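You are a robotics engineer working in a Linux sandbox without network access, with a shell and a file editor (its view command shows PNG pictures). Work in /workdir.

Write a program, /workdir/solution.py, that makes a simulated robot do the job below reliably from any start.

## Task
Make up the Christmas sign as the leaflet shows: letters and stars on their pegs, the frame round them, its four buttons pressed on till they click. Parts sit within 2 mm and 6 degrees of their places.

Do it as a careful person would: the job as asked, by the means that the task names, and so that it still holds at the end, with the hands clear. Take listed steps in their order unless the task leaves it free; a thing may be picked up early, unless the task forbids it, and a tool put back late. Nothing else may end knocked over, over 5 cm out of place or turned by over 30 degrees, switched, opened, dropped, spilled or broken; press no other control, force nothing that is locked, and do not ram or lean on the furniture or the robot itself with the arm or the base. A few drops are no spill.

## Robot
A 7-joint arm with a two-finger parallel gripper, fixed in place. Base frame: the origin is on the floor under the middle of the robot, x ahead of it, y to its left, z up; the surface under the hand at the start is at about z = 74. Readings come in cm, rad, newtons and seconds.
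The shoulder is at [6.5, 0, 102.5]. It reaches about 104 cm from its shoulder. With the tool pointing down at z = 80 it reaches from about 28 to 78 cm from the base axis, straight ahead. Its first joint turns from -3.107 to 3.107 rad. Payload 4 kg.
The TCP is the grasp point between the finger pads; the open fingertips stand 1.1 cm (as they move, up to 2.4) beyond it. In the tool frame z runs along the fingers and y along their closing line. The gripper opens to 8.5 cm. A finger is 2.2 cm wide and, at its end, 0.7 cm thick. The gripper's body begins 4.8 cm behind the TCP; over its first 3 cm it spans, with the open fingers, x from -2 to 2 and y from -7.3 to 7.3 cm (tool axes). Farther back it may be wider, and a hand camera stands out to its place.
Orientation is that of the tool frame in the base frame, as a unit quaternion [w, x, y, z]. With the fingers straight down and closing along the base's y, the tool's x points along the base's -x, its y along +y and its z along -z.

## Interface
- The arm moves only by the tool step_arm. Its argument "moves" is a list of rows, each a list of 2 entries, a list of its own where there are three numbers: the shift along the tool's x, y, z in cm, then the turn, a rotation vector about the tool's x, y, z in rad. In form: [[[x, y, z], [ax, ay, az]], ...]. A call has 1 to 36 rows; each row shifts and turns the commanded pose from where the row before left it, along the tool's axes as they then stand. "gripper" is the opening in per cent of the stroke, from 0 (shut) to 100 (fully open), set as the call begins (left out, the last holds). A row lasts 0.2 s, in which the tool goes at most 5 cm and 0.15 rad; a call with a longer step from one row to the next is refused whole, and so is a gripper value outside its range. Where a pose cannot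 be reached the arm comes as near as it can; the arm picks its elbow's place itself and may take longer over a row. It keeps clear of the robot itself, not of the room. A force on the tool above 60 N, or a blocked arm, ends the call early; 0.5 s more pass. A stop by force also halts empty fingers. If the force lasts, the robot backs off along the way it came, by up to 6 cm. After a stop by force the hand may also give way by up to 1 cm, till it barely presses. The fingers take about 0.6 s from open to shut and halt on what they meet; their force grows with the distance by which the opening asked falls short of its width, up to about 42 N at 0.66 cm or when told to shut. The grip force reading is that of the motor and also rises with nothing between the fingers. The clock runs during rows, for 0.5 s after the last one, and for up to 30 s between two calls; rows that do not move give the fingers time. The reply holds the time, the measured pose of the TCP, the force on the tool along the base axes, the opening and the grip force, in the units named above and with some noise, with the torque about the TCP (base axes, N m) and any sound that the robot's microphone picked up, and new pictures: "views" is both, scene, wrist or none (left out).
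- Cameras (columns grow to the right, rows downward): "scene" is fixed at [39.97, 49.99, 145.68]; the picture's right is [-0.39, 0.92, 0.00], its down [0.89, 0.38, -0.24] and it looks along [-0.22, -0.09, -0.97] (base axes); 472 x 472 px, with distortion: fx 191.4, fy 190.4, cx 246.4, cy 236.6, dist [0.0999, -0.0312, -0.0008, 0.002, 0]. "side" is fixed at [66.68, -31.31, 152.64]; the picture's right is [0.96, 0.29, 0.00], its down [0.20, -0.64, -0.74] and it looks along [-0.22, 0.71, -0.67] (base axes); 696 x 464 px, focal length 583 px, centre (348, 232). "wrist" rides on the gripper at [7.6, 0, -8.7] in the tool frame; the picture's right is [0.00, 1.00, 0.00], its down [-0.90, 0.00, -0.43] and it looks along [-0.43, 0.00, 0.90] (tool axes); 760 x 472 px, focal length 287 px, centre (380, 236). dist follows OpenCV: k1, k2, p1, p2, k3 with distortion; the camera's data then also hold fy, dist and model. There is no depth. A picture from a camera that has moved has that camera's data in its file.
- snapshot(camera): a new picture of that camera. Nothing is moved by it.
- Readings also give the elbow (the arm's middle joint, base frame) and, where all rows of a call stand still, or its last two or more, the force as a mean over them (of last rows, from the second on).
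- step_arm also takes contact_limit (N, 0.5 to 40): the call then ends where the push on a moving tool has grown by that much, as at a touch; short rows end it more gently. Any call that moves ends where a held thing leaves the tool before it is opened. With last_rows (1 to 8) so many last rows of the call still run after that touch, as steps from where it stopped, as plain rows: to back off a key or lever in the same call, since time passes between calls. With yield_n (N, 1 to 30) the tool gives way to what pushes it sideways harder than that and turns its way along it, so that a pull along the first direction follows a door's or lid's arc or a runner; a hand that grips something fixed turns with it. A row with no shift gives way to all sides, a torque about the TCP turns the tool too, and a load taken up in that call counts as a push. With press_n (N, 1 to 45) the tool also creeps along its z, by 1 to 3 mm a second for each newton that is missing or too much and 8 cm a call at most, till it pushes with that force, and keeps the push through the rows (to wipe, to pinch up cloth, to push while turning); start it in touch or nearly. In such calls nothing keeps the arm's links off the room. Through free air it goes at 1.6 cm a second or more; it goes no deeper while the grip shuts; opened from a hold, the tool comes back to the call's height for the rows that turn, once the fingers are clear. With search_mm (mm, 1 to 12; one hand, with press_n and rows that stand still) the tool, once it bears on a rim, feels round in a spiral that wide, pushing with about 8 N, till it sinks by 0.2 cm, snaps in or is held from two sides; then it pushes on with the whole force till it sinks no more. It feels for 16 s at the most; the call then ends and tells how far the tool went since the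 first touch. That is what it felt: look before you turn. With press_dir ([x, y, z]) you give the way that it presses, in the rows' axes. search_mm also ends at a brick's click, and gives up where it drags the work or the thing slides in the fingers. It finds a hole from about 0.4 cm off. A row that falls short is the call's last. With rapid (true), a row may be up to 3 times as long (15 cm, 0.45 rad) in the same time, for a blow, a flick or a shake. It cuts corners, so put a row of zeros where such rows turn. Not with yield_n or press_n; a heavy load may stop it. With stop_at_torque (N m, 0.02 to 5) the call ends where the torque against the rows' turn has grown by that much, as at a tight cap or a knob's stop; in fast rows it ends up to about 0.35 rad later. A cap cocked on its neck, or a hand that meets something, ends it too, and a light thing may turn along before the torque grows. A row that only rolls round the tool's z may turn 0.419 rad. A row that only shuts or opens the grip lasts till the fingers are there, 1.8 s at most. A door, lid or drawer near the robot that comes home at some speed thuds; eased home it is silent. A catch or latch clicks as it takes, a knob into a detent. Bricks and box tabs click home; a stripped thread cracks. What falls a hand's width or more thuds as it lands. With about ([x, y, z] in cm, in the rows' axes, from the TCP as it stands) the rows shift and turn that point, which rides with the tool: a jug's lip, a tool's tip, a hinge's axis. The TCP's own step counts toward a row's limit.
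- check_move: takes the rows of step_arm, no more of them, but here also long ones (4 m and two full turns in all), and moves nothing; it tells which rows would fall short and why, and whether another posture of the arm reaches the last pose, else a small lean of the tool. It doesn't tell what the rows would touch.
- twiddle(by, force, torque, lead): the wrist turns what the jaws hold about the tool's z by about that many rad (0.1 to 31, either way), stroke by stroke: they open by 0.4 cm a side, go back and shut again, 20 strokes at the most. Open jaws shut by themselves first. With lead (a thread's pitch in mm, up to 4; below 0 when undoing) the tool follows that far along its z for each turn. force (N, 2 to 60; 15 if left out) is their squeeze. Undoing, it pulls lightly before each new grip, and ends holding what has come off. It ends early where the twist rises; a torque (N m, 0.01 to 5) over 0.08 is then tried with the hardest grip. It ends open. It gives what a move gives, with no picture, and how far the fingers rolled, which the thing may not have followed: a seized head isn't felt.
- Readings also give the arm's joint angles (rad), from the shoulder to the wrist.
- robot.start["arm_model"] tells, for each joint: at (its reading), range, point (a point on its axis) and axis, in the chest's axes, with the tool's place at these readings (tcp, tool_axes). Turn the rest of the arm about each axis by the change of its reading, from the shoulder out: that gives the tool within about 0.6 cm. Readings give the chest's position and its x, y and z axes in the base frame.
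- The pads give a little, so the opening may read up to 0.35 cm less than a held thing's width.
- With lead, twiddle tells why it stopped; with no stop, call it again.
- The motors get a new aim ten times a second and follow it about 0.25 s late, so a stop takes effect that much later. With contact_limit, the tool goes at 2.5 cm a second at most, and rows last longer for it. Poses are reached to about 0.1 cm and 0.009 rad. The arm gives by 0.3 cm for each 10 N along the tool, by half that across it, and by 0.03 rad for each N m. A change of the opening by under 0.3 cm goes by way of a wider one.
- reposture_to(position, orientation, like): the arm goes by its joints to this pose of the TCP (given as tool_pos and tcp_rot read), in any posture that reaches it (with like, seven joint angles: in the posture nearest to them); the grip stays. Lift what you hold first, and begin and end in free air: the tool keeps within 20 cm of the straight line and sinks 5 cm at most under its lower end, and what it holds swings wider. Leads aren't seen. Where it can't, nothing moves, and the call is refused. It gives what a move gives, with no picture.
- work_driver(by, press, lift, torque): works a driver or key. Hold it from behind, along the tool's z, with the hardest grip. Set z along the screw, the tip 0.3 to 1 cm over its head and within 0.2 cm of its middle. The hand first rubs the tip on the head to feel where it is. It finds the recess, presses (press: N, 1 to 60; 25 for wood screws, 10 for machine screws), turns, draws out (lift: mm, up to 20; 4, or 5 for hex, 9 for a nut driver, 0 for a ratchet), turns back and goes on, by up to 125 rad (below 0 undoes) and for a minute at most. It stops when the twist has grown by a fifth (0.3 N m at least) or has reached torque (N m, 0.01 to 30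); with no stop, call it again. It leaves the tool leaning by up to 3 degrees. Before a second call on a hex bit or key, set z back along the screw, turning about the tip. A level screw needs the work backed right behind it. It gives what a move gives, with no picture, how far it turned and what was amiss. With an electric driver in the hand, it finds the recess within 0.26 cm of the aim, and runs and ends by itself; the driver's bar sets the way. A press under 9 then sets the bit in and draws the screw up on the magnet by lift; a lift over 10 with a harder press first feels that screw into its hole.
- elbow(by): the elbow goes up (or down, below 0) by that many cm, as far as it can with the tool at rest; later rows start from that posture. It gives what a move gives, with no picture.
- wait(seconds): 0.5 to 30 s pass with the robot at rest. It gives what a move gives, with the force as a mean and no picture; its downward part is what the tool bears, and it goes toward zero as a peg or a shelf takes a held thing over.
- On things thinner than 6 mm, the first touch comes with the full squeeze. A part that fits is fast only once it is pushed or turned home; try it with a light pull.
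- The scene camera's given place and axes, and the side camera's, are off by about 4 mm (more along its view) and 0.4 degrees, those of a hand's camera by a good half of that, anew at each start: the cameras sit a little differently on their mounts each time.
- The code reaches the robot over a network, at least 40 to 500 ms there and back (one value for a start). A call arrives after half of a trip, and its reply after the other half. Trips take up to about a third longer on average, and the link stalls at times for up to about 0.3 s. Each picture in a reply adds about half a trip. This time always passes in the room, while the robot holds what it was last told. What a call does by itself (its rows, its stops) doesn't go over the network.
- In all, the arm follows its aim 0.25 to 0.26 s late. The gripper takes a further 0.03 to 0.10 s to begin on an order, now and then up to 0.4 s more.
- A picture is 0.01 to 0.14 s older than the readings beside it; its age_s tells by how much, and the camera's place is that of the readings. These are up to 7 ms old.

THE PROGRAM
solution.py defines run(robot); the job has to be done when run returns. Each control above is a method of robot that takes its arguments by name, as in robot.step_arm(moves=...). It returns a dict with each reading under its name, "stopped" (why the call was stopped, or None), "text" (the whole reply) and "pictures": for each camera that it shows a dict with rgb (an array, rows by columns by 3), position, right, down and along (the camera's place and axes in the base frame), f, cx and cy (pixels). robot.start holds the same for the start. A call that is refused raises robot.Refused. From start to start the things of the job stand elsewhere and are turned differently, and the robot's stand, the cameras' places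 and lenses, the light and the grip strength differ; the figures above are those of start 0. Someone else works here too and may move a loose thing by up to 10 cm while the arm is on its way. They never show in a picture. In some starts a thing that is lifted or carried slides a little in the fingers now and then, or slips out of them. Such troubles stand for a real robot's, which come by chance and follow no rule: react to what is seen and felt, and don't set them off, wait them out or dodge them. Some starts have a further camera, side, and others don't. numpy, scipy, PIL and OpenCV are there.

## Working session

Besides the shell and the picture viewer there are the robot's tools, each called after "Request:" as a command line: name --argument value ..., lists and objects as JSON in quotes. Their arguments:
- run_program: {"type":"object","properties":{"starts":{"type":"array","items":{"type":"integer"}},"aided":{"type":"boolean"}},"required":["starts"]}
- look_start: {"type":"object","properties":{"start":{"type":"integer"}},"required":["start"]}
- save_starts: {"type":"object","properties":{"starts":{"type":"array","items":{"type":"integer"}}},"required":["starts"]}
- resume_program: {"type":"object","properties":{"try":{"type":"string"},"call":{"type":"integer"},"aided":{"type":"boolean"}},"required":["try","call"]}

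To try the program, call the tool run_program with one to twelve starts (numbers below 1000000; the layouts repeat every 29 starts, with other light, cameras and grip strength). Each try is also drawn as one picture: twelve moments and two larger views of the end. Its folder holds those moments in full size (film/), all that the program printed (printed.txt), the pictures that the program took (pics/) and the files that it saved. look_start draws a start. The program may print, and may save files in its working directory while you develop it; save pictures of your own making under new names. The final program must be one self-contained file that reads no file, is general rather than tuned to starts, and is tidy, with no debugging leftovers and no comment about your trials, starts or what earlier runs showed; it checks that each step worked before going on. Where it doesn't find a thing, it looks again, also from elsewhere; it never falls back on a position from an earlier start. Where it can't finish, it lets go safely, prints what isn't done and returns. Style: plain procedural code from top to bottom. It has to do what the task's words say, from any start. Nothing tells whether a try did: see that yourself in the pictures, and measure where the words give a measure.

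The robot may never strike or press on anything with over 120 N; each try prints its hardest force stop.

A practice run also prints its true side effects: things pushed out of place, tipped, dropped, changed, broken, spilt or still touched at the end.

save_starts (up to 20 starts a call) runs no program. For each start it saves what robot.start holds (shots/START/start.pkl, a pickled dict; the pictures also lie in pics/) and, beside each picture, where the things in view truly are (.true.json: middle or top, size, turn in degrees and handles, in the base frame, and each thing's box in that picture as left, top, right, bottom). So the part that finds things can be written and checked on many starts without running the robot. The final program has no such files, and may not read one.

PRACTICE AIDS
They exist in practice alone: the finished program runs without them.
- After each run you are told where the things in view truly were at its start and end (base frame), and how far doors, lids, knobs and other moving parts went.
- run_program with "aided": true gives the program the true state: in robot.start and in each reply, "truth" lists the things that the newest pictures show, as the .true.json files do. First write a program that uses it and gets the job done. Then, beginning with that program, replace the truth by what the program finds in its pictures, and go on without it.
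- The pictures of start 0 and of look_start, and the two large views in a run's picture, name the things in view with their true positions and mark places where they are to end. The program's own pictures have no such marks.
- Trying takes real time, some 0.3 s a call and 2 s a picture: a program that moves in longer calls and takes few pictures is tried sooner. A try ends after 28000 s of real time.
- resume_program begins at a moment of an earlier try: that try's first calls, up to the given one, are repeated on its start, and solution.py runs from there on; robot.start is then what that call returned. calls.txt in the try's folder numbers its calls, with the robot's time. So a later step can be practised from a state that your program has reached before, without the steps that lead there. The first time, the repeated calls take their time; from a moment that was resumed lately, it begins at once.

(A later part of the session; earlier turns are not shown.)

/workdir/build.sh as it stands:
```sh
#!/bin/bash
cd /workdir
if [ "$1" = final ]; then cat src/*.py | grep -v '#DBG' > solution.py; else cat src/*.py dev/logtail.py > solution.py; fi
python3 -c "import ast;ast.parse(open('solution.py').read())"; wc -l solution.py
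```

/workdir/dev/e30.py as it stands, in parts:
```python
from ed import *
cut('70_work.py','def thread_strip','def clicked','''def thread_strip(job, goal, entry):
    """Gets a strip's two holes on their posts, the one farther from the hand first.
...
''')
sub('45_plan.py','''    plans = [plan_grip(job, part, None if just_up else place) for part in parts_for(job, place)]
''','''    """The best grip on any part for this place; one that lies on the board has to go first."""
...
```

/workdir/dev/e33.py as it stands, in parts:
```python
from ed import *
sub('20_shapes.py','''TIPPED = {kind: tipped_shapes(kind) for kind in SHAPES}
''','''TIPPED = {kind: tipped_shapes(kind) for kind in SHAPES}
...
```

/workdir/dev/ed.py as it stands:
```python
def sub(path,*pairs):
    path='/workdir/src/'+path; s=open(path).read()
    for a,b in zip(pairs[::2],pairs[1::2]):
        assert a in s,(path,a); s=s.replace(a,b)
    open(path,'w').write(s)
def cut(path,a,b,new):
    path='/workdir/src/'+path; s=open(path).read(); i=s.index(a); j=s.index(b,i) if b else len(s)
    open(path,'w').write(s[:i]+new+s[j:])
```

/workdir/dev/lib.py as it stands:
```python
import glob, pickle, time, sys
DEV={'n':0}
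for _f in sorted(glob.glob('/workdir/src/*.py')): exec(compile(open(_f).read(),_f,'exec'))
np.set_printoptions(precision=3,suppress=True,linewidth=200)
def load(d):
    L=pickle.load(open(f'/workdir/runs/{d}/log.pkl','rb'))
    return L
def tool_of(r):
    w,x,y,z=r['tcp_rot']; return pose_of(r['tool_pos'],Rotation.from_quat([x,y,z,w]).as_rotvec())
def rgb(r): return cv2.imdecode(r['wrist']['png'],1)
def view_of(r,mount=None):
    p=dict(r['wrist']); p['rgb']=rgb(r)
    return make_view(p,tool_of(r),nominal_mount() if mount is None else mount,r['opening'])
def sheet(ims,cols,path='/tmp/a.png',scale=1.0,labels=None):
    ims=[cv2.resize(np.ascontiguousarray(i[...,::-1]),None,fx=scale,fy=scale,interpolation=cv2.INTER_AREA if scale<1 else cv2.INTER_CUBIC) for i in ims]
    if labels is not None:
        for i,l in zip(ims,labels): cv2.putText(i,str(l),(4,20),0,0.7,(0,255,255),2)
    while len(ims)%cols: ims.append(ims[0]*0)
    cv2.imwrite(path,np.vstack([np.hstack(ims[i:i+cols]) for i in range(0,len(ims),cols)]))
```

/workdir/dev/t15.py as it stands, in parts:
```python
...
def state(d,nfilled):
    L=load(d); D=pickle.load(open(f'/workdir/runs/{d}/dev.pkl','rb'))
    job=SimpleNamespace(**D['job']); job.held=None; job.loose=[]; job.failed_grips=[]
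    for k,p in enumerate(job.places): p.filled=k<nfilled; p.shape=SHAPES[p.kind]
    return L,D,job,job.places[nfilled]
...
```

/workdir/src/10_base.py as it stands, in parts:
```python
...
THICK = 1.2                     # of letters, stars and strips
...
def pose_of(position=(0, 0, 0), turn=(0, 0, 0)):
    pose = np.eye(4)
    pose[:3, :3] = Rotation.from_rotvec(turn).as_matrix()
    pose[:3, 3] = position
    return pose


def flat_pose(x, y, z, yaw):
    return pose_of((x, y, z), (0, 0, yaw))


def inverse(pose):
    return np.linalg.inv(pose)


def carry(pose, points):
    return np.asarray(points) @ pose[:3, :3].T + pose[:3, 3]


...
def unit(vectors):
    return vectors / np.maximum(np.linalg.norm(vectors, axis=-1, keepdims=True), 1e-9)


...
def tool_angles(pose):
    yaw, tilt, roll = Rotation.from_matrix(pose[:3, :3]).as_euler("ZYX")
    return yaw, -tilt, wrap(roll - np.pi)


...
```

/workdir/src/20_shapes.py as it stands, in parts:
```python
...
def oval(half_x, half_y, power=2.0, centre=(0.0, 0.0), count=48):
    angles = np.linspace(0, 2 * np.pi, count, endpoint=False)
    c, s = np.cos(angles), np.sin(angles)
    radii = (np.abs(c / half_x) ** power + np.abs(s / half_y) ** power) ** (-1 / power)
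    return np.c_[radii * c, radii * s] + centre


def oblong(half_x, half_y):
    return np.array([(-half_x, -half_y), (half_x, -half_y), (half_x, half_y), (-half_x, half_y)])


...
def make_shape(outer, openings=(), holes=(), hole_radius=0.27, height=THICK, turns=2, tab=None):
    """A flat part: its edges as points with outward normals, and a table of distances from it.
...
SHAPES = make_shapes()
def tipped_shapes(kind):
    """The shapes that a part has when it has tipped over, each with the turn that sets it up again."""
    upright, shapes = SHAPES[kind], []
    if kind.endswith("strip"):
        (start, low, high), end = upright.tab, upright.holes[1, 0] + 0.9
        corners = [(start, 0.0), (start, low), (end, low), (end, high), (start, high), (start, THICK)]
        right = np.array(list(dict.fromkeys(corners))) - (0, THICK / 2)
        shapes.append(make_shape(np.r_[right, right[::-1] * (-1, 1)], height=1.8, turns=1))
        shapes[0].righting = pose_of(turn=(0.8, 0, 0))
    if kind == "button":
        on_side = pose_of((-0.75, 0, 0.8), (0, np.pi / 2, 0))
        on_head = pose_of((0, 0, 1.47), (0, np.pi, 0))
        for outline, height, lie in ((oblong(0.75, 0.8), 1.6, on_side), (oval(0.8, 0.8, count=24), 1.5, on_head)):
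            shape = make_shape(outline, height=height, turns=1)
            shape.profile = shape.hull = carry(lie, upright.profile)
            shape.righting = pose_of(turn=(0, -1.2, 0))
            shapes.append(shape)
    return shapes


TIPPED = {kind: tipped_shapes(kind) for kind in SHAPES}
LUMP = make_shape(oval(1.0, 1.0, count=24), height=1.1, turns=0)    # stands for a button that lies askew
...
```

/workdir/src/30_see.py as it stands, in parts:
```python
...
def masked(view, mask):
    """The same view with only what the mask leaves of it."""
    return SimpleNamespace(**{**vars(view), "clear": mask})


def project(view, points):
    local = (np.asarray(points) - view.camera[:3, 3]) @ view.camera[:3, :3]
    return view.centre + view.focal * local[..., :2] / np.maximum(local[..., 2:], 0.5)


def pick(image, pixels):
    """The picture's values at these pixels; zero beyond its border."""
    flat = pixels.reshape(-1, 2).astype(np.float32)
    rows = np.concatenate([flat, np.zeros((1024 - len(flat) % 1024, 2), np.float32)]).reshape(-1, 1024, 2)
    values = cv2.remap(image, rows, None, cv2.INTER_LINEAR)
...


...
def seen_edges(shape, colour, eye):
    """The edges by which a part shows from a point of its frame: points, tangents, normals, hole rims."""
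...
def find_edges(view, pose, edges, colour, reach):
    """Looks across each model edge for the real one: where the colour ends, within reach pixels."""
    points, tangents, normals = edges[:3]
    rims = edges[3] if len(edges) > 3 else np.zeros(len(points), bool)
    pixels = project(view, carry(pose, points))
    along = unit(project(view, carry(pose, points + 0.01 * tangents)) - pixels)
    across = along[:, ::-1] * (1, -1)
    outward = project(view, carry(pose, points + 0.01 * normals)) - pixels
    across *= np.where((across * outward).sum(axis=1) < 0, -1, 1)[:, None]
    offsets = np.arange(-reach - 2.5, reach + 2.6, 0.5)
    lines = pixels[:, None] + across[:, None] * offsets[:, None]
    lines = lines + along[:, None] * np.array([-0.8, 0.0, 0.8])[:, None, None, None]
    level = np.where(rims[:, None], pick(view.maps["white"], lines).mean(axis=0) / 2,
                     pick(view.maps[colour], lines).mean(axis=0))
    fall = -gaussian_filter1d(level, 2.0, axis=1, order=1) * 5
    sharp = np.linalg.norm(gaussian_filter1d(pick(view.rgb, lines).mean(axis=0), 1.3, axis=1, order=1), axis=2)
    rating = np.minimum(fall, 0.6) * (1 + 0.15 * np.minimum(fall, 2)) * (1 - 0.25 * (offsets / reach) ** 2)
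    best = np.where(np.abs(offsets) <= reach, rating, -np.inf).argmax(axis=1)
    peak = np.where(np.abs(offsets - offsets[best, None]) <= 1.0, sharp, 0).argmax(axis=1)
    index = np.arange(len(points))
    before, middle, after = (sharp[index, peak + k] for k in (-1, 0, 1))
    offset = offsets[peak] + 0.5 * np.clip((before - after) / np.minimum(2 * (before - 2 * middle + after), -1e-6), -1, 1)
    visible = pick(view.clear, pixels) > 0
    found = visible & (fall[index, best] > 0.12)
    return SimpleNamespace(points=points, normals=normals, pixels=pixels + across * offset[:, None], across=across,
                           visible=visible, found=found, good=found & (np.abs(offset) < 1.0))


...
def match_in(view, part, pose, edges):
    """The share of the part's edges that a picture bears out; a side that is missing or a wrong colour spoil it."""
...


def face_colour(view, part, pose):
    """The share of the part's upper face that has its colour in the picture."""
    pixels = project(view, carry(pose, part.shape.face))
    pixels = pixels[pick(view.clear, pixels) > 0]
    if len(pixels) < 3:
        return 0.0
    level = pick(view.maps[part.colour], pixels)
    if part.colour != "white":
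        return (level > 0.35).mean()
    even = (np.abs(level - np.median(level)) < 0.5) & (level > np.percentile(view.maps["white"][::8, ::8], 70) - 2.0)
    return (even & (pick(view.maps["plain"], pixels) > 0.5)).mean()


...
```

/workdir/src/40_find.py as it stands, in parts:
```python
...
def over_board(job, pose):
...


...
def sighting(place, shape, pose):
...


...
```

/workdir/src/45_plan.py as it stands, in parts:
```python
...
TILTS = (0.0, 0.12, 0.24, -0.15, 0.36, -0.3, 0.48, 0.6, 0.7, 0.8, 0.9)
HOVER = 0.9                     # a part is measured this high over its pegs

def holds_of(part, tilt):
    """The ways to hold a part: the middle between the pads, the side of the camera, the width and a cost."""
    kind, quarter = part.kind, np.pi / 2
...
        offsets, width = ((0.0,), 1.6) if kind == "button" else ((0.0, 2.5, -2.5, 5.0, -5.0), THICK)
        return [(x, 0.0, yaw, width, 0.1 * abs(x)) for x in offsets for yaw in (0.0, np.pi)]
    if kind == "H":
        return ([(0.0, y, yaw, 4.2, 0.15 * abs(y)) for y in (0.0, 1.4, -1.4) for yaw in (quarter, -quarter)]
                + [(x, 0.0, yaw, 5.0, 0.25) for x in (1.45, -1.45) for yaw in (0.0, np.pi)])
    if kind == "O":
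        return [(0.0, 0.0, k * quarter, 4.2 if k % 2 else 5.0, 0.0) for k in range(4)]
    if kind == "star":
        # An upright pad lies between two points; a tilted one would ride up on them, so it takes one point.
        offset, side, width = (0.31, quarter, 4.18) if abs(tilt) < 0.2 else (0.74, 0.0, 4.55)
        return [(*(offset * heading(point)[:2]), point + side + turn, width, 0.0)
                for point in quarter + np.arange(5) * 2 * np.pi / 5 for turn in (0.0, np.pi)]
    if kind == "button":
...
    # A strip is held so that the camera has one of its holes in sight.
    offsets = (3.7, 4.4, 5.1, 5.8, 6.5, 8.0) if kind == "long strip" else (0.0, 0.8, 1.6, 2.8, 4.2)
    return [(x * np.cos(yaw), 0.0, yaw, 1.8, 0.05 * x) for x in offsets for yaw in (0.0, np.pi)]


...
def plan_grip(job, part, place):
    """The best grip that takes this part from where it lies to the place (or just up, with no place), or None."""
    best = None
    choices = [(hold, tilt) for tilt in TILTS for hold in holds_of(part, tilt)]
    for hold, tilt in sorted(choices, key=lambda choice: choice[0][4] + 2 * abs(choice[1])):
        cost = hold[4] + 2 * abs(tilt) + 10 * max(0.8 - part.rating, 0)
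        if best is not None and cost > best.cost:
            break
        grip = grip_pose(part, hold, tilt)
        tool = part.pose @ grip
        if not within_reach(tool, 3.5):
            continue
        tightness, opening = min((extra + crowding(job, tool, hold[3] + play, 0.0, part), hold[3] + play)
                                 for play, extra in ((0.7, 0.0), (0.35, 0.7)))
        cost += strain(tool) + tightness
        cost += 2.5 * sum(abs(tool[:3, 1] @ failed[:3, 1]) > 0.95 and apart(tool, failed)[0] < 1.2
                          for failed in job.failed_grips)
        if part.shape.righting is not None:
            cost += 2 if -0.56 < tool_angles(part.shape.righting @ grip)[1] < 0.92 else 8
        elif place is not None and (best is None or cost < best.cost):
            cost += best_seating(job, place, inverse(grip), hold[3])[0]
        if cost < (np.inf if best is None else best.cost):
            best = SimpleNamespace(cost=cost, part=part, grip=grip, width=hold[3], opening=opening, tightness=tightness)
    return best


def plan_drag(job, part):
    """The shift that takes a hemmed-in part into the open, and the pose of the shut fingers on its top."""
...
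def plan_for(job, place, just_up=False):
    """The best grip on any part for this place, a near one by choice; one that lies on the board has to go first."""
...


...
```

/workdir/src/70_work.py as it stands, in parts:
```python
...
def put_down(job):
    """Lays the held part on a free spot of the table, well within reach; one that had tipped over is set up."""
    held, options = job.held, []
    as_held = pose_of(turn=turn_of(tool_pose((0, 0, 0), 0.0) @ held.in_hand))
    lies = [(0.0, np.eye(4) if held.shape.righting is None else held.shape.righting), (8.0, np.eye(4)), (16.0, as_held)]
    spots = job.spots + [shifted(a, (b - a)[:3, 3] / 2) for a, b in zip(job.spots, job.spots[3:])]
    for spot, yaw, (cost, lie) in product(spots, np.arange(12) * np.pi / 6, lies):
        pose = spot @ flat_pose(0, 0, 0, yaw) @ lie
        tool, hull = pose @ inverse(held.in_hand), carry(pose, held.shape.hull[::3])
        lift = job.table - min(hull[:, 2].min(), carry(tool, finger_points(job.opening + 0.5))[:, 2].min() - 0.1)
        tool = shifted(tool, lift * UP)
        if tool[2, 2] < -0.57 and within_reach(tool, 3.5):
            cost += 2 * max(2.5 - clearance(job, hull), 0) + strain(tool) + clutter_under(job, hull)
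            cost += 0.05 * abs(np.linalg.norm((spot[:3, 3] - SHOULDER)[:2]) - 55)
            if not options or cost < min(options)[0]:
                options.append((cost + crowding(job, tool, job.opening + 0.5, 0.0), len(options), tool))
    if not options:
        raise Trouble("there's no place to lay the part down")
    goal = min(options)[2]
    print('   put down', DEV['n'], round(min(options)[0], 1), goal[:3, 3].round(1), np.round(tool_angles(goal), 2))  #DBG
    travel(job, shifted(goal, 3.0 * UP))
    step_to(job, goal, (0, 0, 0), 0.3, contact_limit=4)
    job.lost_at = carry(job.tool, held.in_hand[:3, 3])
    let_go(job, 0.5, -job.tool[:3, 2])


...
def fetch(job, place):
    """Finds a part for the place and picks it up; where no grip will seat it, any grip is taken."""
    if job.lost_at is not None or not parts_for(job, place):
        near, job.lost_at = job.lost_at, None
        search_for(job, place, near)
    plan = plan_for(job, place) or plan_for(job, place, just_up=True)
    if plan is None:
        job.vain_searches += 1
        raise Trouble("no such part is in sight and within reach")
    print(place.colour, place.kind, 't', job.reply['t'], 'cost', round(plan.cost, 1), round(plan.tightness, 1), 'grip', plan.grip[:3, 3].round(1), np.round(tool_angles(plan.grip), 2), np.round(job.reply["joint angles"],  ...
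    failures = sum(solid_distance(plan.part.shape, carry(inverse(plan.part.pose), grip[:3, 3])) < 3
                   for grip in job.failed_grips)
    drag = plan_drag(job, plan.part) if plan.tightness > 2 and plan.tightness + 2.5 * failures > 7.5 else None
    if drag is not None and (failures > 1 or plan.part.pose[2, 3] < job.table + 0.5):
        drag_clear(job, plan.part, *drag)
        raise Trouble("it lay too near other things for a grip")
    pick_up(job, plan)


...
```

```bash
cd /workdir && ./build.sh final && ls -la runs/*/log.pkl | awk '{print $5,$9}' | tail -20; grep -v "board fit\|elbow\|settle\| way " runs/016_start26/dbg.txt | awk '/^DROP 184/{p=1} p' | grep -v "resync\|: the fingers" | cut -c1-125 | head -75
```

```text
1819 solution.py
508803 runs/008_start12/log.pkl
31202276 runs/008_start20/log.pkl
34626719 runs/009_start12/log.pkl
36412087 runs/009_start13/log.pkl
34138214 runs/009_start3/log.pkl
31517108 runs/009_start5/log.pkl
32605987 runs/009_start7/log.pkl
35294131 runs/010_start5/log.pkl
37856492 runs/010_start7/log.pkl
32130150 runs/013_start11/log.pkl
32147264 runs/013_start17/log.pkl
32937179 runs/013_start18/log.pkl
32658644 runs/013_start4/log.pkl
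31720802 runs/013_start6/log.pkl
33423422 runs/013_start8/log.pkl
33368444 runs/013_start9/log.pkl
36597414 runs/014_start21/log.pkl
39981885 runs/014_start23/log.pkl
40732277 runs/014_start26/log.pkl
36463509 runs/014_start28/log.pkl
DROP 184 [-10.1   2.3   5.5]
red button: dropped on purpose
   found 188 1.6 [55.22 37.07 75.8 ] 0.0 0.94
red button t 1273.7 cost 11.3 8.7 grip [0.6 0.  2.9] [ 0.  -0.3  0. ] [ 1.6  0.8  0.9  1.8 -0.4  0.6 -0.8]
   pregrasp 190 0.82 [0.101 0.025]
   stop 192 stopped in row 5: the force on the tool changed by as much as was asked; the commanded pos False [ 0.5 -0.7  0.9]
   grip 0.01 1.6 34.1 [0.3 0.1 1.9] [1.036 0.003]
   found 198 1.6 [54.66 37.54 75.82] 0.16 0.83
red button t 1313.3 cost 13.8 8.7 grip [0.6 0.  2.9] [ 0.  -0.3  0. ] [ 1.5  0.8  0.8  1.7 -0.3  0.6 -0.9]
   pregrasp 200 0.72 [0.136 0.048]
   stop 203 stopped in row 4: the force on the tool changed by as much as was asked; the commanded pos False [-0.2  0.4  0. ]
   grip 0.02 1.6 35.1 [-0.3 -0.   0.5] [1.075 0.005]
   found 209 1.6 [55.59 36.54 75.8 ] 0.0 0.97
red button t 1356.9 cost 16.9 11.8 grip [0.6 0.  2.9] [ 0.  -0.3  0. ] [ 1.5  0.9  0.9  1.7 -0.5  0.6 -0.7]
   drag 209 [-2.8  1.1  0. ] [0. 0. 4.] [ 0.82 -0.    0.  ]
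   stop 215 stopped in row 8: the force on the tool changed by as much as was asked; the commanded pos False [0.6 0.1 1.1]
   dragged [0.4, 0.1, 2.1] [-2.65  1.09 -0.41]
red button: it lay too near other things for a grip
   found 221 1.6 [54.66 36.72 75.8 ] 0.0 0.9
red button t 1394.8 cost 10.8 8.2 grip [0.6 0.  2.9] [ 0.  -0.3  0. ] [ 1.6  0.8  0.9  1.7 -0.4  0.6 -0.7]
   pregrasp 223 0.6 [0.02  0.009]
   stop 226 stopped in row 5: the force on the tool changed by as much as was asked; the commanded pos False [-0.5  0.   1.2]
   grip 0.0 1.6 35.0 [0.2 0.3 1.6] [0.972 0.007]
   found 232 1.6 [54.15 37.11 75.8 ] 0.0 0.78
red button t 1433.6 cost 10.5 5.2 grip [0.6 0.  2.9] [ 0.  -0.3  0. ] [ 1.6  0.9  1.   1.7 -0.6  0.7 -0.6]
   pregrasp 234 0.72 [0.048 0.034]
   stop 236 stopped in row 5: the force on the tool changed by as much as was asked; the commanded pos False [-0.2  0.   0.3]
   grip 0.0 1.6 34.0 [0.1 0.4 1.8] [0.985 0.007]
   found 242 1.6 [53.56 37.59 75.74] 0.14 0.82
red button t 1472.2 cost 6.3 1.2 grip [0.6 0.  2.9] [ 0.  -0.3  0. ] [ 1.5  0.8  0.9  1.7 -0.4  0.6 -0.8]
   pregrasp 244 0.68 [0.178 0.007]
   stop 246 stopped in row 6: the force on the tool changed by as much as was asked; the commanded pos False [0.  0.4 0.7]
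   grip 0.0 1.6 33.7 [0.5 0.8 4.9] [1.063 0.014]
   found 252 1.6 [53.44 37.48 75.9 ] 0.24 0.69
red button t 1507.0 cost 14.1 2.9 grip [0.6 0.  2.9] [ 0.  -0.3  0. ] [ 1.6  0.9  1.   1.7 -0.5  0.6 -0.7]
   drag 252 [-2.1  2.1  0. ] [0.3 0.5 3.9] [ 0.77 -0.    0.  ]
   dragged [0.6, -0.8, 2.9] [-2.1   2.01 -0.34]
red button: it lay too near other things for a grip
   found 263 1.6 [52.76 38.04 75.8 ] 0.0 0.63
red button t 1555.2 cost 5.5 1.2 grip [0.6 0.  2.9] [ 0.  -0.3  0. ] [ 1.6  0.9  0.9  1.7 -0.4  0.6 -0.8]
   pregrasp 265 0.68 [0.106 0.17 ]
   grip 0.0 1.6 33.9 [1.7 0.3 9. ] [0.991 0.013]
   found 273 1.6 [52.92 37.78 75.81] 0.15 0.78
red button t 1603.9 cost 9.6 4.3 grip [0.6 0.  2.9] [ 0.  -0.3  0. ] [ 1.6  0.9  1.   1.7 -0.5  0.6 -0.7]
   pregrasp 275 0.82 [0.112 0.054]
   stop 278 stopped in row 5: the force on the tool changed by as much as was asked; the commanded pos False [ 0.  -0.3 -0.1]
   grip 0.0 1.6 33.6 [0.7 0.6 3.7] [1.007 0.007]
   found 283 1.6 [52.34 38.59 75.89] 0.27 0.66
red button t 1652.8 cost 12.4 3.4 grip [0.6 0.  2.9] [ 0.  -0.3  0. ] [-0.2  0.9 -0.9  1.7  0.4  0.6  0.8]
   drag 283 [0. 3. 0.] [0.5 0.4 3.9] [ 0.56 -0.    0.  ]
   stop 287 stopped in row 8: the force on the tool changed by as much as was asked; the commanded pos False [-0.3 -1.   1.3]
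   dragged [-2.0, 1.4, 2.1] [-0.03  3.15 -0.28]
red button: it lay too near other things for a grip
   found 293 1.6 [52.13 39.6  75.8 ] 0.0 0.96
red button t 1692.4 cost 9.6 6.9 grip [0.6 0.  2.9] [ 0.  -0.3  0. ] [-0.1  1.  -1.   1.6  0.6  0.7  0.7]
   pregrasp 295 1.0 [0.046 0.001]
   grip 1.5 1.6 43.7 [ 0.4 -0.2  5. ] [0.323 0.004]
   stop 300 stopped in row 3: the held thing left the tool; the commanded pose is now the measured one False [0.5 0.3 0.4]
red button: the part slipped out of the fingers
   found 304 1.6 [51.29 40.16 75.8 ] 0.0 0.93
red button t 1736.2 cost 13.2 10.5 grip [0.6 0.  2.9] [ 0.  -0.3  0. ] [-0.2  0.9 -0.9  1.6  0.5  0.6  0.7]
   pregrasp 306 0.98 [0.036 0.005]
   stop 308 stopped in row 5: the force on the tool changed by as much as was asked; the commanded pos False [ 0.2 -0.4  1.2]
   grip 0.0 1.6 34.3 [ 0.7 -0.1  3.9] [0.977 0.008]
   found 314 1.6 [51.21 39.4  75.8 ] 0.0 0.86
red button t 1792.1 cost 14.3 9.1 grip [0.6 0.  2.9] [ 0.  -0.3  0. ] [-0.2  0.9 -1.   1.7  0.6  0.7  0.6]
   pregrasp 316 0.95 [0.023 0.01 ]
   stop 318 stopped in row 5: the force on the tool changed by as much as was asked; the commanded pos False [ 0.8 -1.2  0.8]
   grip 0.0 1.6 35.1 [0.7 0.  3.1] [1.008 0.011]
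   found 324 1.6 [51.11 39.39 75.8 ] 0.0 0.87
red button t 1844.6 cost 16.1 8.4 grip [0.6 0.  2.9] [ 0.  -0.3  0. ] [-0.2  0.9 -0.9  1.7  0.5  0.6  0.7]
   drag 324 [ 2.1 -2.1  0. ] [0. 0. 4.] [ 0.06 -0.    0.  ]
   stop 328 stopped in row 8: the force on the tool changed by as much as was asked; the commanded pos False [0.2 0.  0.7]
   dragged [-1.9, 1.5, 1.8] [ 2.13 -2.17 -0.16]
red button: it lay too near other things for a grip
```

```bash
cd /workdir && sed -n '319,375p' /tmp/l016.txt | cut -c1-130; grep -n "final" runs/016_start26/dbg.txt | head -5
```

```text
   found 905 1.6 [52.45 15.11 74.  ] 0.0 0.98
red button t 4000.1 cost 8.5 3.0 grip [0.6 0.  2.9] [ 0.  -0.3  0. ] [ 1.5  0.7  1.1  2.1 -0.5  0.5 -0.7]
   drag 905 [-1.1  2.8  0. ] [-0.  0.  4.] [ 1.19 -0.    0.  ]
   stop 909 stopped in row 7: the force on the tool changed by as much as was asked; the commanded pos False [-0.1  0.4 -0.5]
   resync 910 0.68 0.008
   dragged [0.4, -1.0, 0.0] [-1.18  2.93 -0.65]
red button: it lay too near other things for a grip
   found 915 1.6 [37.07 34.34 74.  ] 0.0 0.98
red button t 4038.5 cost 4.7 1.5 grip [0.6 0.  2.9] [ 0.  -0.3  0. ] [ 1.4  0.5  0.4  2.   0.   0.6 -1.1]
   put down 920 1.1 [25.9 42.5 76.5] [ 2.28  0.9  -0.  ]
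   found 927 False [25.18 43.18 74.  ] 0.0 1.0
red button t 4091.2 cost 0.6 0.0 grip [0.  0.  2.8] [ 1.57 -0.    0.  ] [ 2.4  0.8  1.2  2
DROP 935 [11.3  6.5  5.6]
red button: dropped on purpose
   found 939 1.5 [34.31 46.23 77.3 ] 0.03 0.88
red button t 4131.5 cost 2.8 0.1 grip [0.6 0.  2.9] [ 0.  -0.3  0. ] [ 2.   0.8  1.   1.9 
   put down 945 1.1 [25.9 42.5 76.5] [ 2.28  0.9  -0.  ]
   found 953 1.6 [25.08 43.38 74.  ] 0.0 0.98
red button t 4206.2 cost 3.1 0.0 grip [0.6 0.  2.9] [ 0.  -0.3  0. ] [ 2.4  0.8  1.1  2.1 
   put down 959 1.1 [21.8 43.9 76.5] [0.19 0.9  0.  ]
   found 967 False [22.93 44.02 74.  ] 0.0 1.0
red button t 4258.3 cost 0.6 0.0 grip [0.  0.  2.8] [ 1.57 -0.    0.  ] [-0.   0.8 -1.1  2
DROP 975 [11.3 -0.4  5.5]
red button: dropped on purpose
   found 979 False [37.2  52.28 75.8 ] 0.0 0.98
red button t 4297.1 cost 8.0 6.5 grip [-0.3 -0.6  3. ] [1.18 0.36 0.  ] [ 1.9  0.9  0.9  1.7 -0.4  0.6 -0.8]
   verify 997 0.62 [ 0.08 -0.05 -0.76] [ 0.01   0.001 -0.   ]
   final [np.float64(0.47), np.float64(0.0), np.float64(1.0), np.float64(1.0), np.float64(1.0), np.float64(0.61), np.float64(1.0),
   final [np.float64(0.53)]
   found 1005 False [52.17 34.5  76.69] 0.35 0.93
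red H t 4381.1 cost 4.8 0.2 grip [-0.8 -0.   2.6] [3.14 0.6  0.  ] [-0.2  0.7 -0.8  1.8  0.2  0.6  1. ]
DROP 1013 [-4.1  5.   5.4]
red H: dropped on purpose
   resync 1026 0.58 0.007
   resync 1048 0.57 0.016
red H: no such part is in sight and within reach
   resync 1050 0.76 0.007
   found 1066 False [47.42 36.79 76.91] 0.47 0.86
red H t 4625.0 cost 10.5 7.4 grip [-1.4  0.   2.4] [ 0. -0.  0.] [-0.2  0.7 -0.8  1.8  0.2  0.6  0.9]
DROP 1073 [-4.7  2.6  6.4]
   stop 1074 None True [ 0.3 -0.4  0.1]
   resync 1074 2.48 0.007
red H: dropped on purpose
   found 1077 False [48.82 38.2  75.8 ] 0.0 0.93
red H t 4654.5 cost 6.0 1.6 grip [-0.8 -0.   2.6] [3.14 0.6  0.  ] [ 1.7  0.8  1.   1.8 -0.4  0.6 -0.7]
   stop 1082 stopped in row 4: the force on the tool changed by as much as was asked; the commanded pos False [0.4 0.1 1.1]
red H: a finger met something beside the part
red H t 4669.7 cost 8.1 1.3 grip [-0.8 -0.   2.6] [3.14 0.6  0.  ] [ 1.3  1.   0.6  1.3  0.1  1.  -1.8]
   stop 1087 stopped in row 4: the force on the tool changed by as much as was asked; the commanded pos False [-0.1  0.   0.8]
red H: a finger met something beside the part
red H t 4680.0 cost 9.7 1.7 grip [-2.1  0.   2.6] [0.  0.6 0. ] [ 1.1  0.9  0.1  1.3  0.5  1.1 -2.1]
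   stop 1092 stopped in row 6: the force on the tool changed by as much as was asked; the commanded pos False [-0.4  0.3  1.6]
red H: a finger met something beside the part
red H t 4696.6 cost 11.0 1.6 grip [-0.8 -0.   2.6] [3.14 0.6  0.  ] [-0.   1.4 -1.3  1.1  0.7  1.3  1.5]
   stop 1098 stopped in row 5: the force on the tool changed by as much as was asked; the commanded pos False [-0.2 -0.2  0.7]
red H: a finger met something beside the part
red H t 4715.6 cost 11.9 8.9 grip [1.4 0.  2.4] [ 3.14 -0.    0.  ] [ 1.6  1.3  1.2  1.3 -0.6  1.1 -1.3]
960:   final [np.float64(0.47), np.float64(0.0), np.float64(1.0), np.float64(1.0), np.float64(1.0), np.float64(0.61), np.float64(1.0), np.float64(0.47), np.float64(0.01), np.float64(0.06), np.float64(0.11), np.float64(0.17), np.float64(1.0), np.float64(0.0), 0.0, np.float64(1.0)]
965:   final [np.float64(0.53)]
1283:   final [np.float64(0.0)]
1415:   final [np.float64(0.41)]
1462:   final [np.float64(0.36)]
```

```bash
cd /workdir/dev && cat > e36.py <<'E'
from ed import *
sub('20_shapes.py','''        for outline, height, lie in ((oblong(0.75, 0.8), 1.6, on_side), (oval(0.8, 0.8, count=24), 1.5, on_head)):
            shape = make_shape(outline, height=height, turns=1)
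''','''        shapes += [make_shape(oblong(0.75, 0.8), height=1.6), make_shape(oval(0.8, 0.8, count=24), height=1.5, turns=0)]
        for shape, lie in zip(shapes, (on_side, on_head)):
''','''            shape.righting = pose_of(turn=(0, -1.2, 0))
            shapes.append(shape)
''','''            shape.righting = pose_of(turn=(0, -1.2, 0))
''')
sub('45_plan.py','''    if part.shape.righting is not None and part.shape is not LUMP:
        offsets, width = ((0.0,), 1.6) if kind == "button" else ((0.0, 2.5, -2.5, 5.0, -5.0), THICK)
        return [(x, 0.0, yaw, width, 0.1 * abs(x)) for x in offsets for yaw in (0.0, np.pi)]
''','''    if kind == "button":
        yaws = np.arange(0, 2 * np.pi, quarter if part.shape.turns else quarter / 4)
        return [(0.0, 0.0, yaw, 2.0 if part.shape is LUMP else 1.6, 0.0) for yaw in yaws]
    if part.shape.righting is not None:
        return [(x, 0.0, yaw, THICK, 0.1 * abs(x)) for x in (0.0, 2.5, -2.5, 5.0, -5.0) for yaw in (0.0, np.pi)]
''','''    if kind == "button":
        return [(0.0, 0.0, yaw, 2 * part.shape.radius, 0.0) for yaw in np.arange(16) * np.pi / 8]
''','',
'''            cost += 2 if -0.56 < tool_angles(part.shape.righting @ grip)[1] < 0.92 else 8
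''','''            set_up = part.shape.righting @ grip
            cost += 2 if set_up[2, 2] < -STEEP and tool_angles(set_up)[1] > -0.56 else 5
''','''HOVER = 0.9 ''','''STEEP = 0.57                    # cosine of the most that the tool leans when it lays a part down
HOVER = 0.9 ''')
sub('70_work.py','tool[2, 2] < -0.57','tool[2, 2] < -STEEP',
'''    drag = plan_drag(job, plan.part) if plan.tightness > 2 and plan.tightness + 2.5 * failures > 7.5 else None
''','''    hemmed_in = plan.tightness > 2 and plan.tightness + 2.5 * failures > 7.5 and not over_board(job, plan.part.pose)
    drag = plan_drag(job, plan.part) if hemmed_in else None
''')
E
PYTHONPATH=.:$PYTHONPATH python3 e36.py
cat > t17.py <<'E'
from t15 import *
L,D,job,place=state('013_start11',13)
rng=np.random.default_rng(0)
for x,y,yaw in [(-8.5,0,0),(-3.5,0,0),(2.5,0,0),(8,0,0),(0,3.6,1.57),(-8.5,6.9,0),(4,6.9,0),(-11.4,3,1.57),(11.4,3,1.57),(0,-6.9,0),(-5.6,-4,1.57),(11.4,6.9,0.8)]:
    out=[]
    for shape in [SHAPES['button']]+TIPPED['button']:
        part=sighting(place,shape,job.board@flat_pose(x,y,1.8,yaw)); part.rating=0.9; job.loose=[part]
        p=plan_for(job,place) or plan_for(job,place,just_up=True)
        out.append('%4.1f %4.1f yaw %5.2f tilt %5.2f'%(p.cost,p.tightness,*tool_angles(p.grip)[:2]))
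    print((x,y),' | '.join(out))
E
python3 t17.py
cat > margins.py <<'E'
import sys,re,glob,collections,os
rows=collections.defaultdict(list)
for f in sorted(glob.glob('/workdir/runs/01[345]_*/dbg.txt')):
    kind=None
    for l in open(f):
        w=l.split()
        if ' cost ' in l: kind=' '.join(w[:w.index('t')])
        if not w: continue
        if w[0] in('pregrasp','verify'): rows[w[0],kind].append((float(w[2]),f.split('/')[3],w[1]))
        if w[0]=='in': rows['hand',kind].append((max(float(w[3]),float(l.split('free')[1].split()[0])),f.split('/')[3],w[2]))
for k in sorted(rows):
    r=sorted(x for x in rows[k] if x[0]>0.1)
    print(k,len(r),'med',r[len(r)//2][0],' '.join('%.2f@%s:%s%s'%(a,b[:3]+b[9:],c,'*' if os.path.exists(f'/workdir/runs/{b}/log.pkl') else '') for a,b,c in r[:4] if a<0.7))
E
python3 margins.py
```

```text
(-8.5, 0)  5.4  4.7 yaw  1.57 tilt -0.00 |  9.7  4.7 yaw  1.57 tilt -0.00 |  9.7  4.7 yaw  1.57 tilt -0.00
(-3.5, 0)  5.2  2.5 yaw  1.57 tilt  0.48 |  9.7  4.7 yaw  1.57 tilt -0.00 |  9.7  4.7 yaw  1.57 tilt -0.00
(2.5, 0)  4.6  2.1 yaw  1.96 tilt  0.70 |  9.6  3.1 yaw  1.57 tilt  0.48 |  9.6  3.1 yaw  1.57 tilt  0.48
(8, 0)  4.3  1.6 yaw  1.57 tilt  0.60 |  8.7  3.6 yaw  1.57 tilt -0.00 |  8.7  3.6 yaw  1.57 tilt -0.00
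(0, 3.6)  1.5  0.6 yaw -1.57 tilt -0.00 |  5.9  0.7 yaw -1.57 tilt -0.00 |  5.9  0.7 yaw -1.57 tilt -0.00
(-8.5, 6.9)  7.3  4.7 yaw  1.57 tilt  0.48 | 12.5  5.7 yaw  1.57 tilt  0.48 | 12.5  5.7 yaw  1.57 tilt  0.48
(4, 6.9)  6.3  2.8 yaw  1.57 tilt  0.70 | 11.7  4.0 yaw  1.57 tilt  0.70 | 11.7  4.0 yaw  1.57 tilt  0.70
(-11.4, 3)  5.2  2.8 yaw -1.57 tilt  0.70 | 10.7  4.0 yaw -1.57 tilt  0.70 | 10.7  4.0 yaw -1.57 tilt  0.70
(11.4, 3)  5.1  2.8 yaw -1.57 tilt  0.70 | 10.6  4.0 yaw -1.57 tilt  0.70 | 10.6  4.0 yaw -1.57 tilt  0.70
(0, -6.9)  7.7  2.8 yaw  1.57 tilt  0.70 | 13.1  4.0 yaw  1.57 tilt  0.70 | 13.1  4.0 yaw  1.57 tilt  0.70
(-5.6, -4)  5.2  2.8 yaw -1.57 tilt  0.70 |  9.3  2.9 yaw -1.57 tilt  0.60 |  9.3  2.9 yaw -1.57 tilt  0.60
(11.4, 6.9) 10.0  8.9 yaw  0.39 tilt -0.00 | 13.6  8.5 yaw  1.57 tilt -0.00 | 13.6  8.5 yaw  1.57 tilt -0.00
('hand', 'brown long strip') 85 med 0.89 0.35@01423:182*
('hand', 'brown short strip') 125 med 0.8 0.61@01422:185 0.62@01314:319 0.67@01314:310 0.67@01314:318
('hand', 'green H') 24 med 0.97 
('hand', 'green O') 22 med 0.95 
('hand', 'red H') 25 med 0.98 
('hand', 'red O') 25 med 0.96 
('hand', 'red button') 138 med 0.8 0.49@01422:233 0.57@01311:229* 0.57@01319:246 0.57@0138:231*
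('hand', 'white H') 22 med 0.67 0.42@01422:75 0.51@01427:87 0.51@01527:82 0.53@01317:79*
('hand', 'white O') 37 med 0.68 0.41@01425:158 0.56@01426:126* 0.59@01316:119 0.59@01427:111
('hand', 'yellow star') 48 med 0.9 
('pregrasp', 'brown long strip') 98 med 0.98 
('pregrasp', 'brown short strip') 77 med 0.99 0.25@01427:213 0.35@01316:265 0.35@01319:168
('pregrasp', 'green H') 25 med 0.99 
('pregrasp', 'green O') 25 med 0.99 
('pregrasp', 'red H') 31 med 1.0 0.16@01422:17 0.21@01317:22*
('pregrasp', 'red O') 25 med 1.0 
('pregrasp', 'red button') 120 med 1.0 0.35@01319:315 0.35@01319:327 0.35@01319:365 0.35@01422:277
('pregrasp', 'white H') 26 med 0.89 0.37@01426:100* 0.45@01526:102 0.48@0134:79* 0.59@01425:127
('pregrasp', 'white O') 23 med 1.0 
('pregrasp', 'yellow star') 52 med 0.84 0.41@01422:116 0.41@01422:121 0.41@01527:104 0.41@01527:123
('verify', 'brown long strip') 46 med 0.92 0.66@0136:132*
('verify', 'brown short strip') 41 med 0.87 0.62@01422:197
('verify', 'green H') 22 med 0.95 
('verify', 'green O') 22 med 0.95 
('verify', 'red H') 22 med 0.98 
('verify', 'red O') 22 med 0.97 
('verify', 'red button') 68 med 0.9 0.68@01422:299
('verify', 'white H') 22 med 0.98 
('verify', 'white O') 22 med 1.0 
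('verify', 'yellow star') 45 med 0.87 0.48@0134:115* 0.63@0139:132* 0.64@01428:122* 0.68@0134:117*
```

```bash
cd /workdir/dev && cat > t18.py <<'E'
from lib import *
import os,collections
rows=[]
for f in sorted(glob.glob('/workdir/runs/01[34]_*/log.pkl')):
    d=f.split('/')[3]; kind=None; L=None
    for l in open(f'/workdir/runs/{d}/dbg.txt'):
        w=l.split()
        if ' cost ' in l: kind=w[:2]
        if w and w[0] in('pregrasp','verify') and kind in (['yellow','star'],['white','H']) and 0.1<float(w[2])<0.7:
            if L is None: L=load(d); D=pickle.load(open(f'/workdir/runs/{d}/dev.pkl','rb'))
            n=int(w[1]); v=view_of(L[n],D['job']['mount']); pose=[x[2] for x in D['fits'] if x[0]==n][0]
            part=SimpleNamespace(shape=SHAPES[kind[1]],colour=kind[0])
            e=find_edges(v,pose,seen_edges(part.shape,part.colour,carry(inverse(pose),v.camera[:3,3])),part.colour,2)
            px=project(v,carry(pose,part.shape.face)); px=px[pick(v.clear,px)>0]
            print(d,w[0],n,kind[1],w[2],'good',e.good[e.visible].mean().round(2),'found',e.found[e.visible].mean().round(2),'vis',e.visible.sum(),'face',round(face_colour(v,part,pose),2),pick(v.rgb,px).mean(0).round(0))
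            c=project(v,pose[:3,3]).astype(int); im=cv2.resize(v.rgb.astype(np.uint8),None,fx=2,fy=2)
            for u,g,vis in zip(project(v,carry(pose,e.points)),e.good,e.visible):
                if vis: cv2.circle(im,(int(u[0]*2+1),int(u[1]*2+1)),1,(0,255,0) if g else (255,0,255),-1)
            rows.append(cv2.getRectSubPix(im,(300,300),(float(c[0]*2),float(c[1]*2))))
sheet(rows[:15],5,labels=range(15))
E
python3 t18.py
```

```text
013_start4 pregrasp 79 H 0.48 good 0.99 found 1.0 vis 154 face 0.28 [155. 142. 134.]
013_start4 pregrasp 104 star 0.61 good 0.67 found 0.98 vis 87 face 1.0 [130.  96.  47.]
013_start4 verify 115 star 0.48 good 0.65 found 0.97 vis 79 face 1.0 [131.  97.  46.]
013_start4 verify 117 star 0.68 good 0.63 found 0.97 vis 87 face 1.0 [169. 130.  68.]
013_start8 pregrasp 95 star 0.48 good 0.68 found 1.0 vis 80 face 1.0 [145. 112.  63.]
013_start9 verify 132 star 0.63 good 0.71 found 0.99 vis 83 face 1.0 [188. 149.  71.]
014_start21 pregrasp 120 star 0.67 good 0.73 found 0.98 vis 88 face 1.0 [131. 108.  57.]
014_start23 pregrasp 141 star 0.54 good 0.71 found 1.0 vis 79 face 1.0 [152. 116.  52.]
014_start23 pregrasp 154 star 0.63 good 0.69 found 1.0 vis 83 face 1.0 [154. 119.  55.]
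014_start26 pregrasp 100 H 0.37 good 1.0 found 1.0 vis 154 face 0.17 [194. 187. 170.]
014_start26 pregrasp 105 H 0.64 good 1.0 found 1.0 vis 154 face 0.44 [184. 177. 161.]
014_start28 verify 122 star 0.64 good 0.79 found 0.94 vis 90 face 1.0 [142. 115.  57.]
014_start28 pregrasp 123 star 0.54 good 0.7 found 0.97 vis 79 face 1.0 [147. 121.  65.]
014_start28 pregrasp 135 star 0.64 good 0.8 found 0.94 vis 90 face 1.0 [139. 115.  66.]
```

View /tmp/a.png

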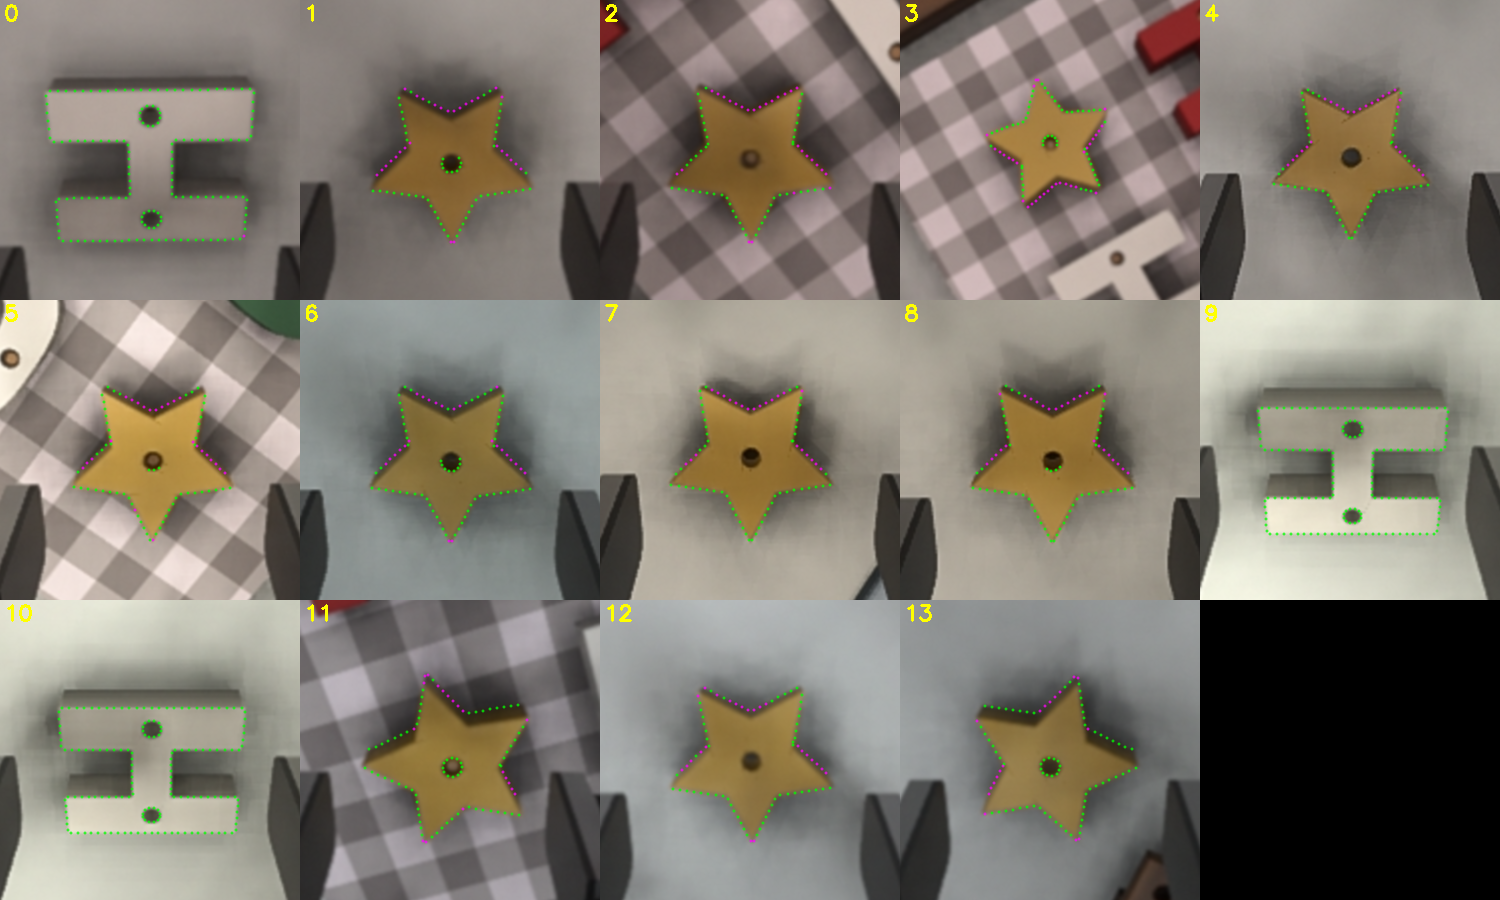

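```bash
cd /workdir/dev && cat > e37.py <<'E'
from ed import *
sub('30_see.py','''    along = unit(project(view, carry(pose, points + 0.01 * tangents)) - pixels)
''','''    stride = project(view, carry(pose, points + 0.1 * tangents)) - pixels
    along = unit(stride)
''','''    return SimpleNamespace(points=points, normals=normals, pixels=pixels + across * offset[:, None], across=across,
                           visible=visible, found=found, good=found & (np.abs(offset) < 1.0))
''','''    # The foot of a star's side is lost in shadow by about a millimetre.
    slack = np.maximum(np.linalg.norm(stride, axis=1) * (points[:, 2] == 0), 1.0) if colour == "yellow" else 1.0
    return SimpleNamespace(points=points, normals=normals, pixels=pixels + across * offset[:, None], across=across,
                           visible=visible, found=found, good=found & (np.abs(offset) < slack))
''','''    even = (np.abs(level - np.median(level)) < 0.5) & (level > np.percentile(view.maps["white"][::8, ::8], 70) - 2.0)
    return (even & (pick(view.maps["plain"], pixels) > 0.5)).mean()
''','''    plane = np.c_[pixels, np.ones(len(pixels))]
    unshaded = level - plane @ np.linalg.lstsq(plane, level, rcond=None)[0]
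    even = max((np.abs(rest - np.median(rest)) < 0.5 for rest in (level, unshaded)), key=np.sum)
    bright = level > np.percentile(view.maps["white"][::8, ::8], 70) - 2.0
    return (even & bright & (pick(view.maps["plain"], pixels) > 0.5)).mean()
''')
E
PYTHONPATH=.:$PYTHONPATH python3 e37.py
cat > t19.py <<'E'
from lib import *
import collections
res=collections.defaultdict(list)
for f in sorted(glob.glob('/workdir/runs/01[34]_*/log.pkl')):
    d=f.split('/')[3]; kind=None; L=load(d); D=pickle.load(open(f'/workdir/runs/{d}/dev.pkl','rb'))
    for l in open(f'/workdir/runs/{d}/dbg.txt'):
        w=l.split()
        if ' cost ' in l: kind=w[:2]
        if w and w[0] in('pregrasp','verify','in') and kind[0] in ('yellow','white'):
            if w[0]=='in': w=['hand',w[2],max(float(w[3]),float(l.split('free')[1].split()[0]))]
            n=int(w[1]); v=view_of(L[n],D['job']['mount']); pose=[x[2] for x in D['fits'] if x[0]==n][0]
            if w[0]=='hand': v=masked(v,v.in_picture)
            part=SimpleNamespace(shape=SHAPES[kind[1]],colour=kind[0])
            e=find_edges(v,pose,seen_edges(part.shape,part.colour,carry(inverse(pose),v.camera[:3,3])),part.colour,2)
            if e.visible.sum()>12: res[w[0],kind[1]].append((round(float(match_in(v,part,pose,e)),2),float(w[2]),round(float(face_colour(v,part,pose)),2),d[9:],n))
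for k,r in sorted(res.items()): print(k,len(r),sorted(r)[:5])
E
python3 t19.py
```

```text
('hand', 'H') 11 [(0.7, 0.7, 0.5, '26', 111), (0.7, 0.7, 0.5, '9', 85), (0.73, 0.62, 0.53, '8', 74), (0.76, 0.56, 0.56, '23', 98), (0.76, 0.64, 0.56, '21', 90)]
('hand', 'O') 13 [(0.56, 0.62, 0.36, '9', 99), (0.62, 0.62, 0.42, '21', 102), (0.65, 0.56, 0.45, '26', 126), (0.68, 0.75, 0.64, '6', 85), (0.71, 0.77, 0.61, '17', 90)]
('hand', 'star') 24 [(0.82, 0.86, 1.0, '28', 140), (0.83, 0.81, 1.0, '4', 110), (0.86, 0.85, 1.0, '9', 124), (0.88, 0.86, 0.82, '17', 112), (0.88, 0.86, 1.0, '23', 160)]
('pregrasp', 'H') 13 [(0.99, 0.48, 1.0, '4', 79), (0.99, 0.89, 1.0, '6', 68), (0.99, 0.99, 0.94, '8', 68), (1.0, 0.37, 0.94, '26', 100), (1.0, 0.64, 0.89, '26', 105)]
('pregrasp', 'O') 11 [(1.0, 0.87, 1.0, '23', 107), (1.0, 0.93, 0.97, '26', 119), (1.0, 0.93, 1.0, '28', 100), (1.0, 1.0, 1.0, '11', 84), (1.0, 1.0, 1.0, '17', 85)]
('pregrasp', 'star') 25 [(0.54, 0.54, 1.0, '28', 123), (0.64, 0.64, 1.0, '28', 135), (0.67, 0.61, 1.0, '4', 104), (0.67, 0.67, 1.0, '21', 120), (0.68, 0.63, 1.0, '23', 154)]
('verify', 'H') 11 [(0.93, 0.93, 1.0, '11', 83), (0.96, 0.96, 1.0, '17', 84), (0.98, 0.98, 1.0, '21', 95), (0.99, 0.98, 1.0, '23', 106), (0.99, 0.98, 1.0, '8', 80)]
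('verify', 'O') 11 [(0.99, 0.99, 0.97, '21', 107), (0.99, 0.99, 1.0, '18', 100), (1.0, 0.87, 1.0, '26', 133), (1.0, 1.0, 1.0, '11', 96), (1.0, 1.0, 1.0, '17', 95)]
('verify', 'star') 23 [(0.61, 0.68, 1.0, '4', 117), (0.82, 0.82, 1.0, '9', 117), (0.86, 0.63, 1.0, '9', 132), (0.86, 0.64, 1.0, '28', 122), (0.86, 0.7, 1.0, '21', 119)]
```

```bash
cd /workdir/dev && cat > t20.py <<'E'
from lib import *
ims=[]
for d,n in (('014_start28',123),('014_start28',135),('013_start4',104),('013_start4',117),('014_start21',120)):
    L=load(d); D=pickle.load(open(f'/workdir/runs/{d}/dev.pkl','rb')); v=view_of(L[n],D['job']['mount']); pose=[x[2] for x in D['fits'] if x[0]==n][0]
    e=find_edges(v,pose,seen_edges(SHAPES['star'],'yellow',carry(inverse(pose),v.camera[:3,3])),'yellow',2)
    off=((e.pixels-project(v,carry(pose,e.points)))*e.across).sum(1); low=e.points[:,2]==0
    print(d,n,'low',np.round(np.percentile(off[low&e.visible],[10,50,90]),1),'top',np.round(np.percentile(off[~low&e.visible],[10,50,90]),1),e.good[e.visible].mean())
    c=project(v,pose[:3,3]).astype(float)
    ims.append((cv2.resize(cv2.getRectSubPix(v.rgb.astype(np.uint8),(100,100),tuple(c)),None,fx=3,fy=3),np.repeat(cv2.resize(cv2.getRectSubPix((v.maps['yellow']*255).astype(np.uint8),(100,100),tuple(c)),None,fx=3,fy=3)[...,None],3,2)))
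    for im in ims[-1]:
        for u,g in zip(project(v,carry(pose,e.points))-c+50,e.good): cv2.circle(im,(int(u[0]*3),int(u[1]*3)),1,(0,255,0) if g else (255,0,255),-1)
sheet([a for a,b in ims]+[b for a,b in ims],5)
E
python3 t20.py
```

```text
014_start28 123 low [-2.5 -2.   0.1] top [-0.3 -0.2  0. ] 0.6962025316455697
014_start28 135 low [-3.  -0.5 -0.1] top [-0.5 -0.2  0.1] 0.8111111111111111
013_start4 104 low [-3.  -2.5 -0. ] top [-0.3 -0.1  0.1] 0.6781609195402298
013_start4 117 low [-2.  -2.   0.2] top [-0.4 -0.   0.3] 0.6436781609195402
014_start21 120 low [-3. -2.  0.] top [-0.4 -0.2  0.1] 0.7386363636363636
```

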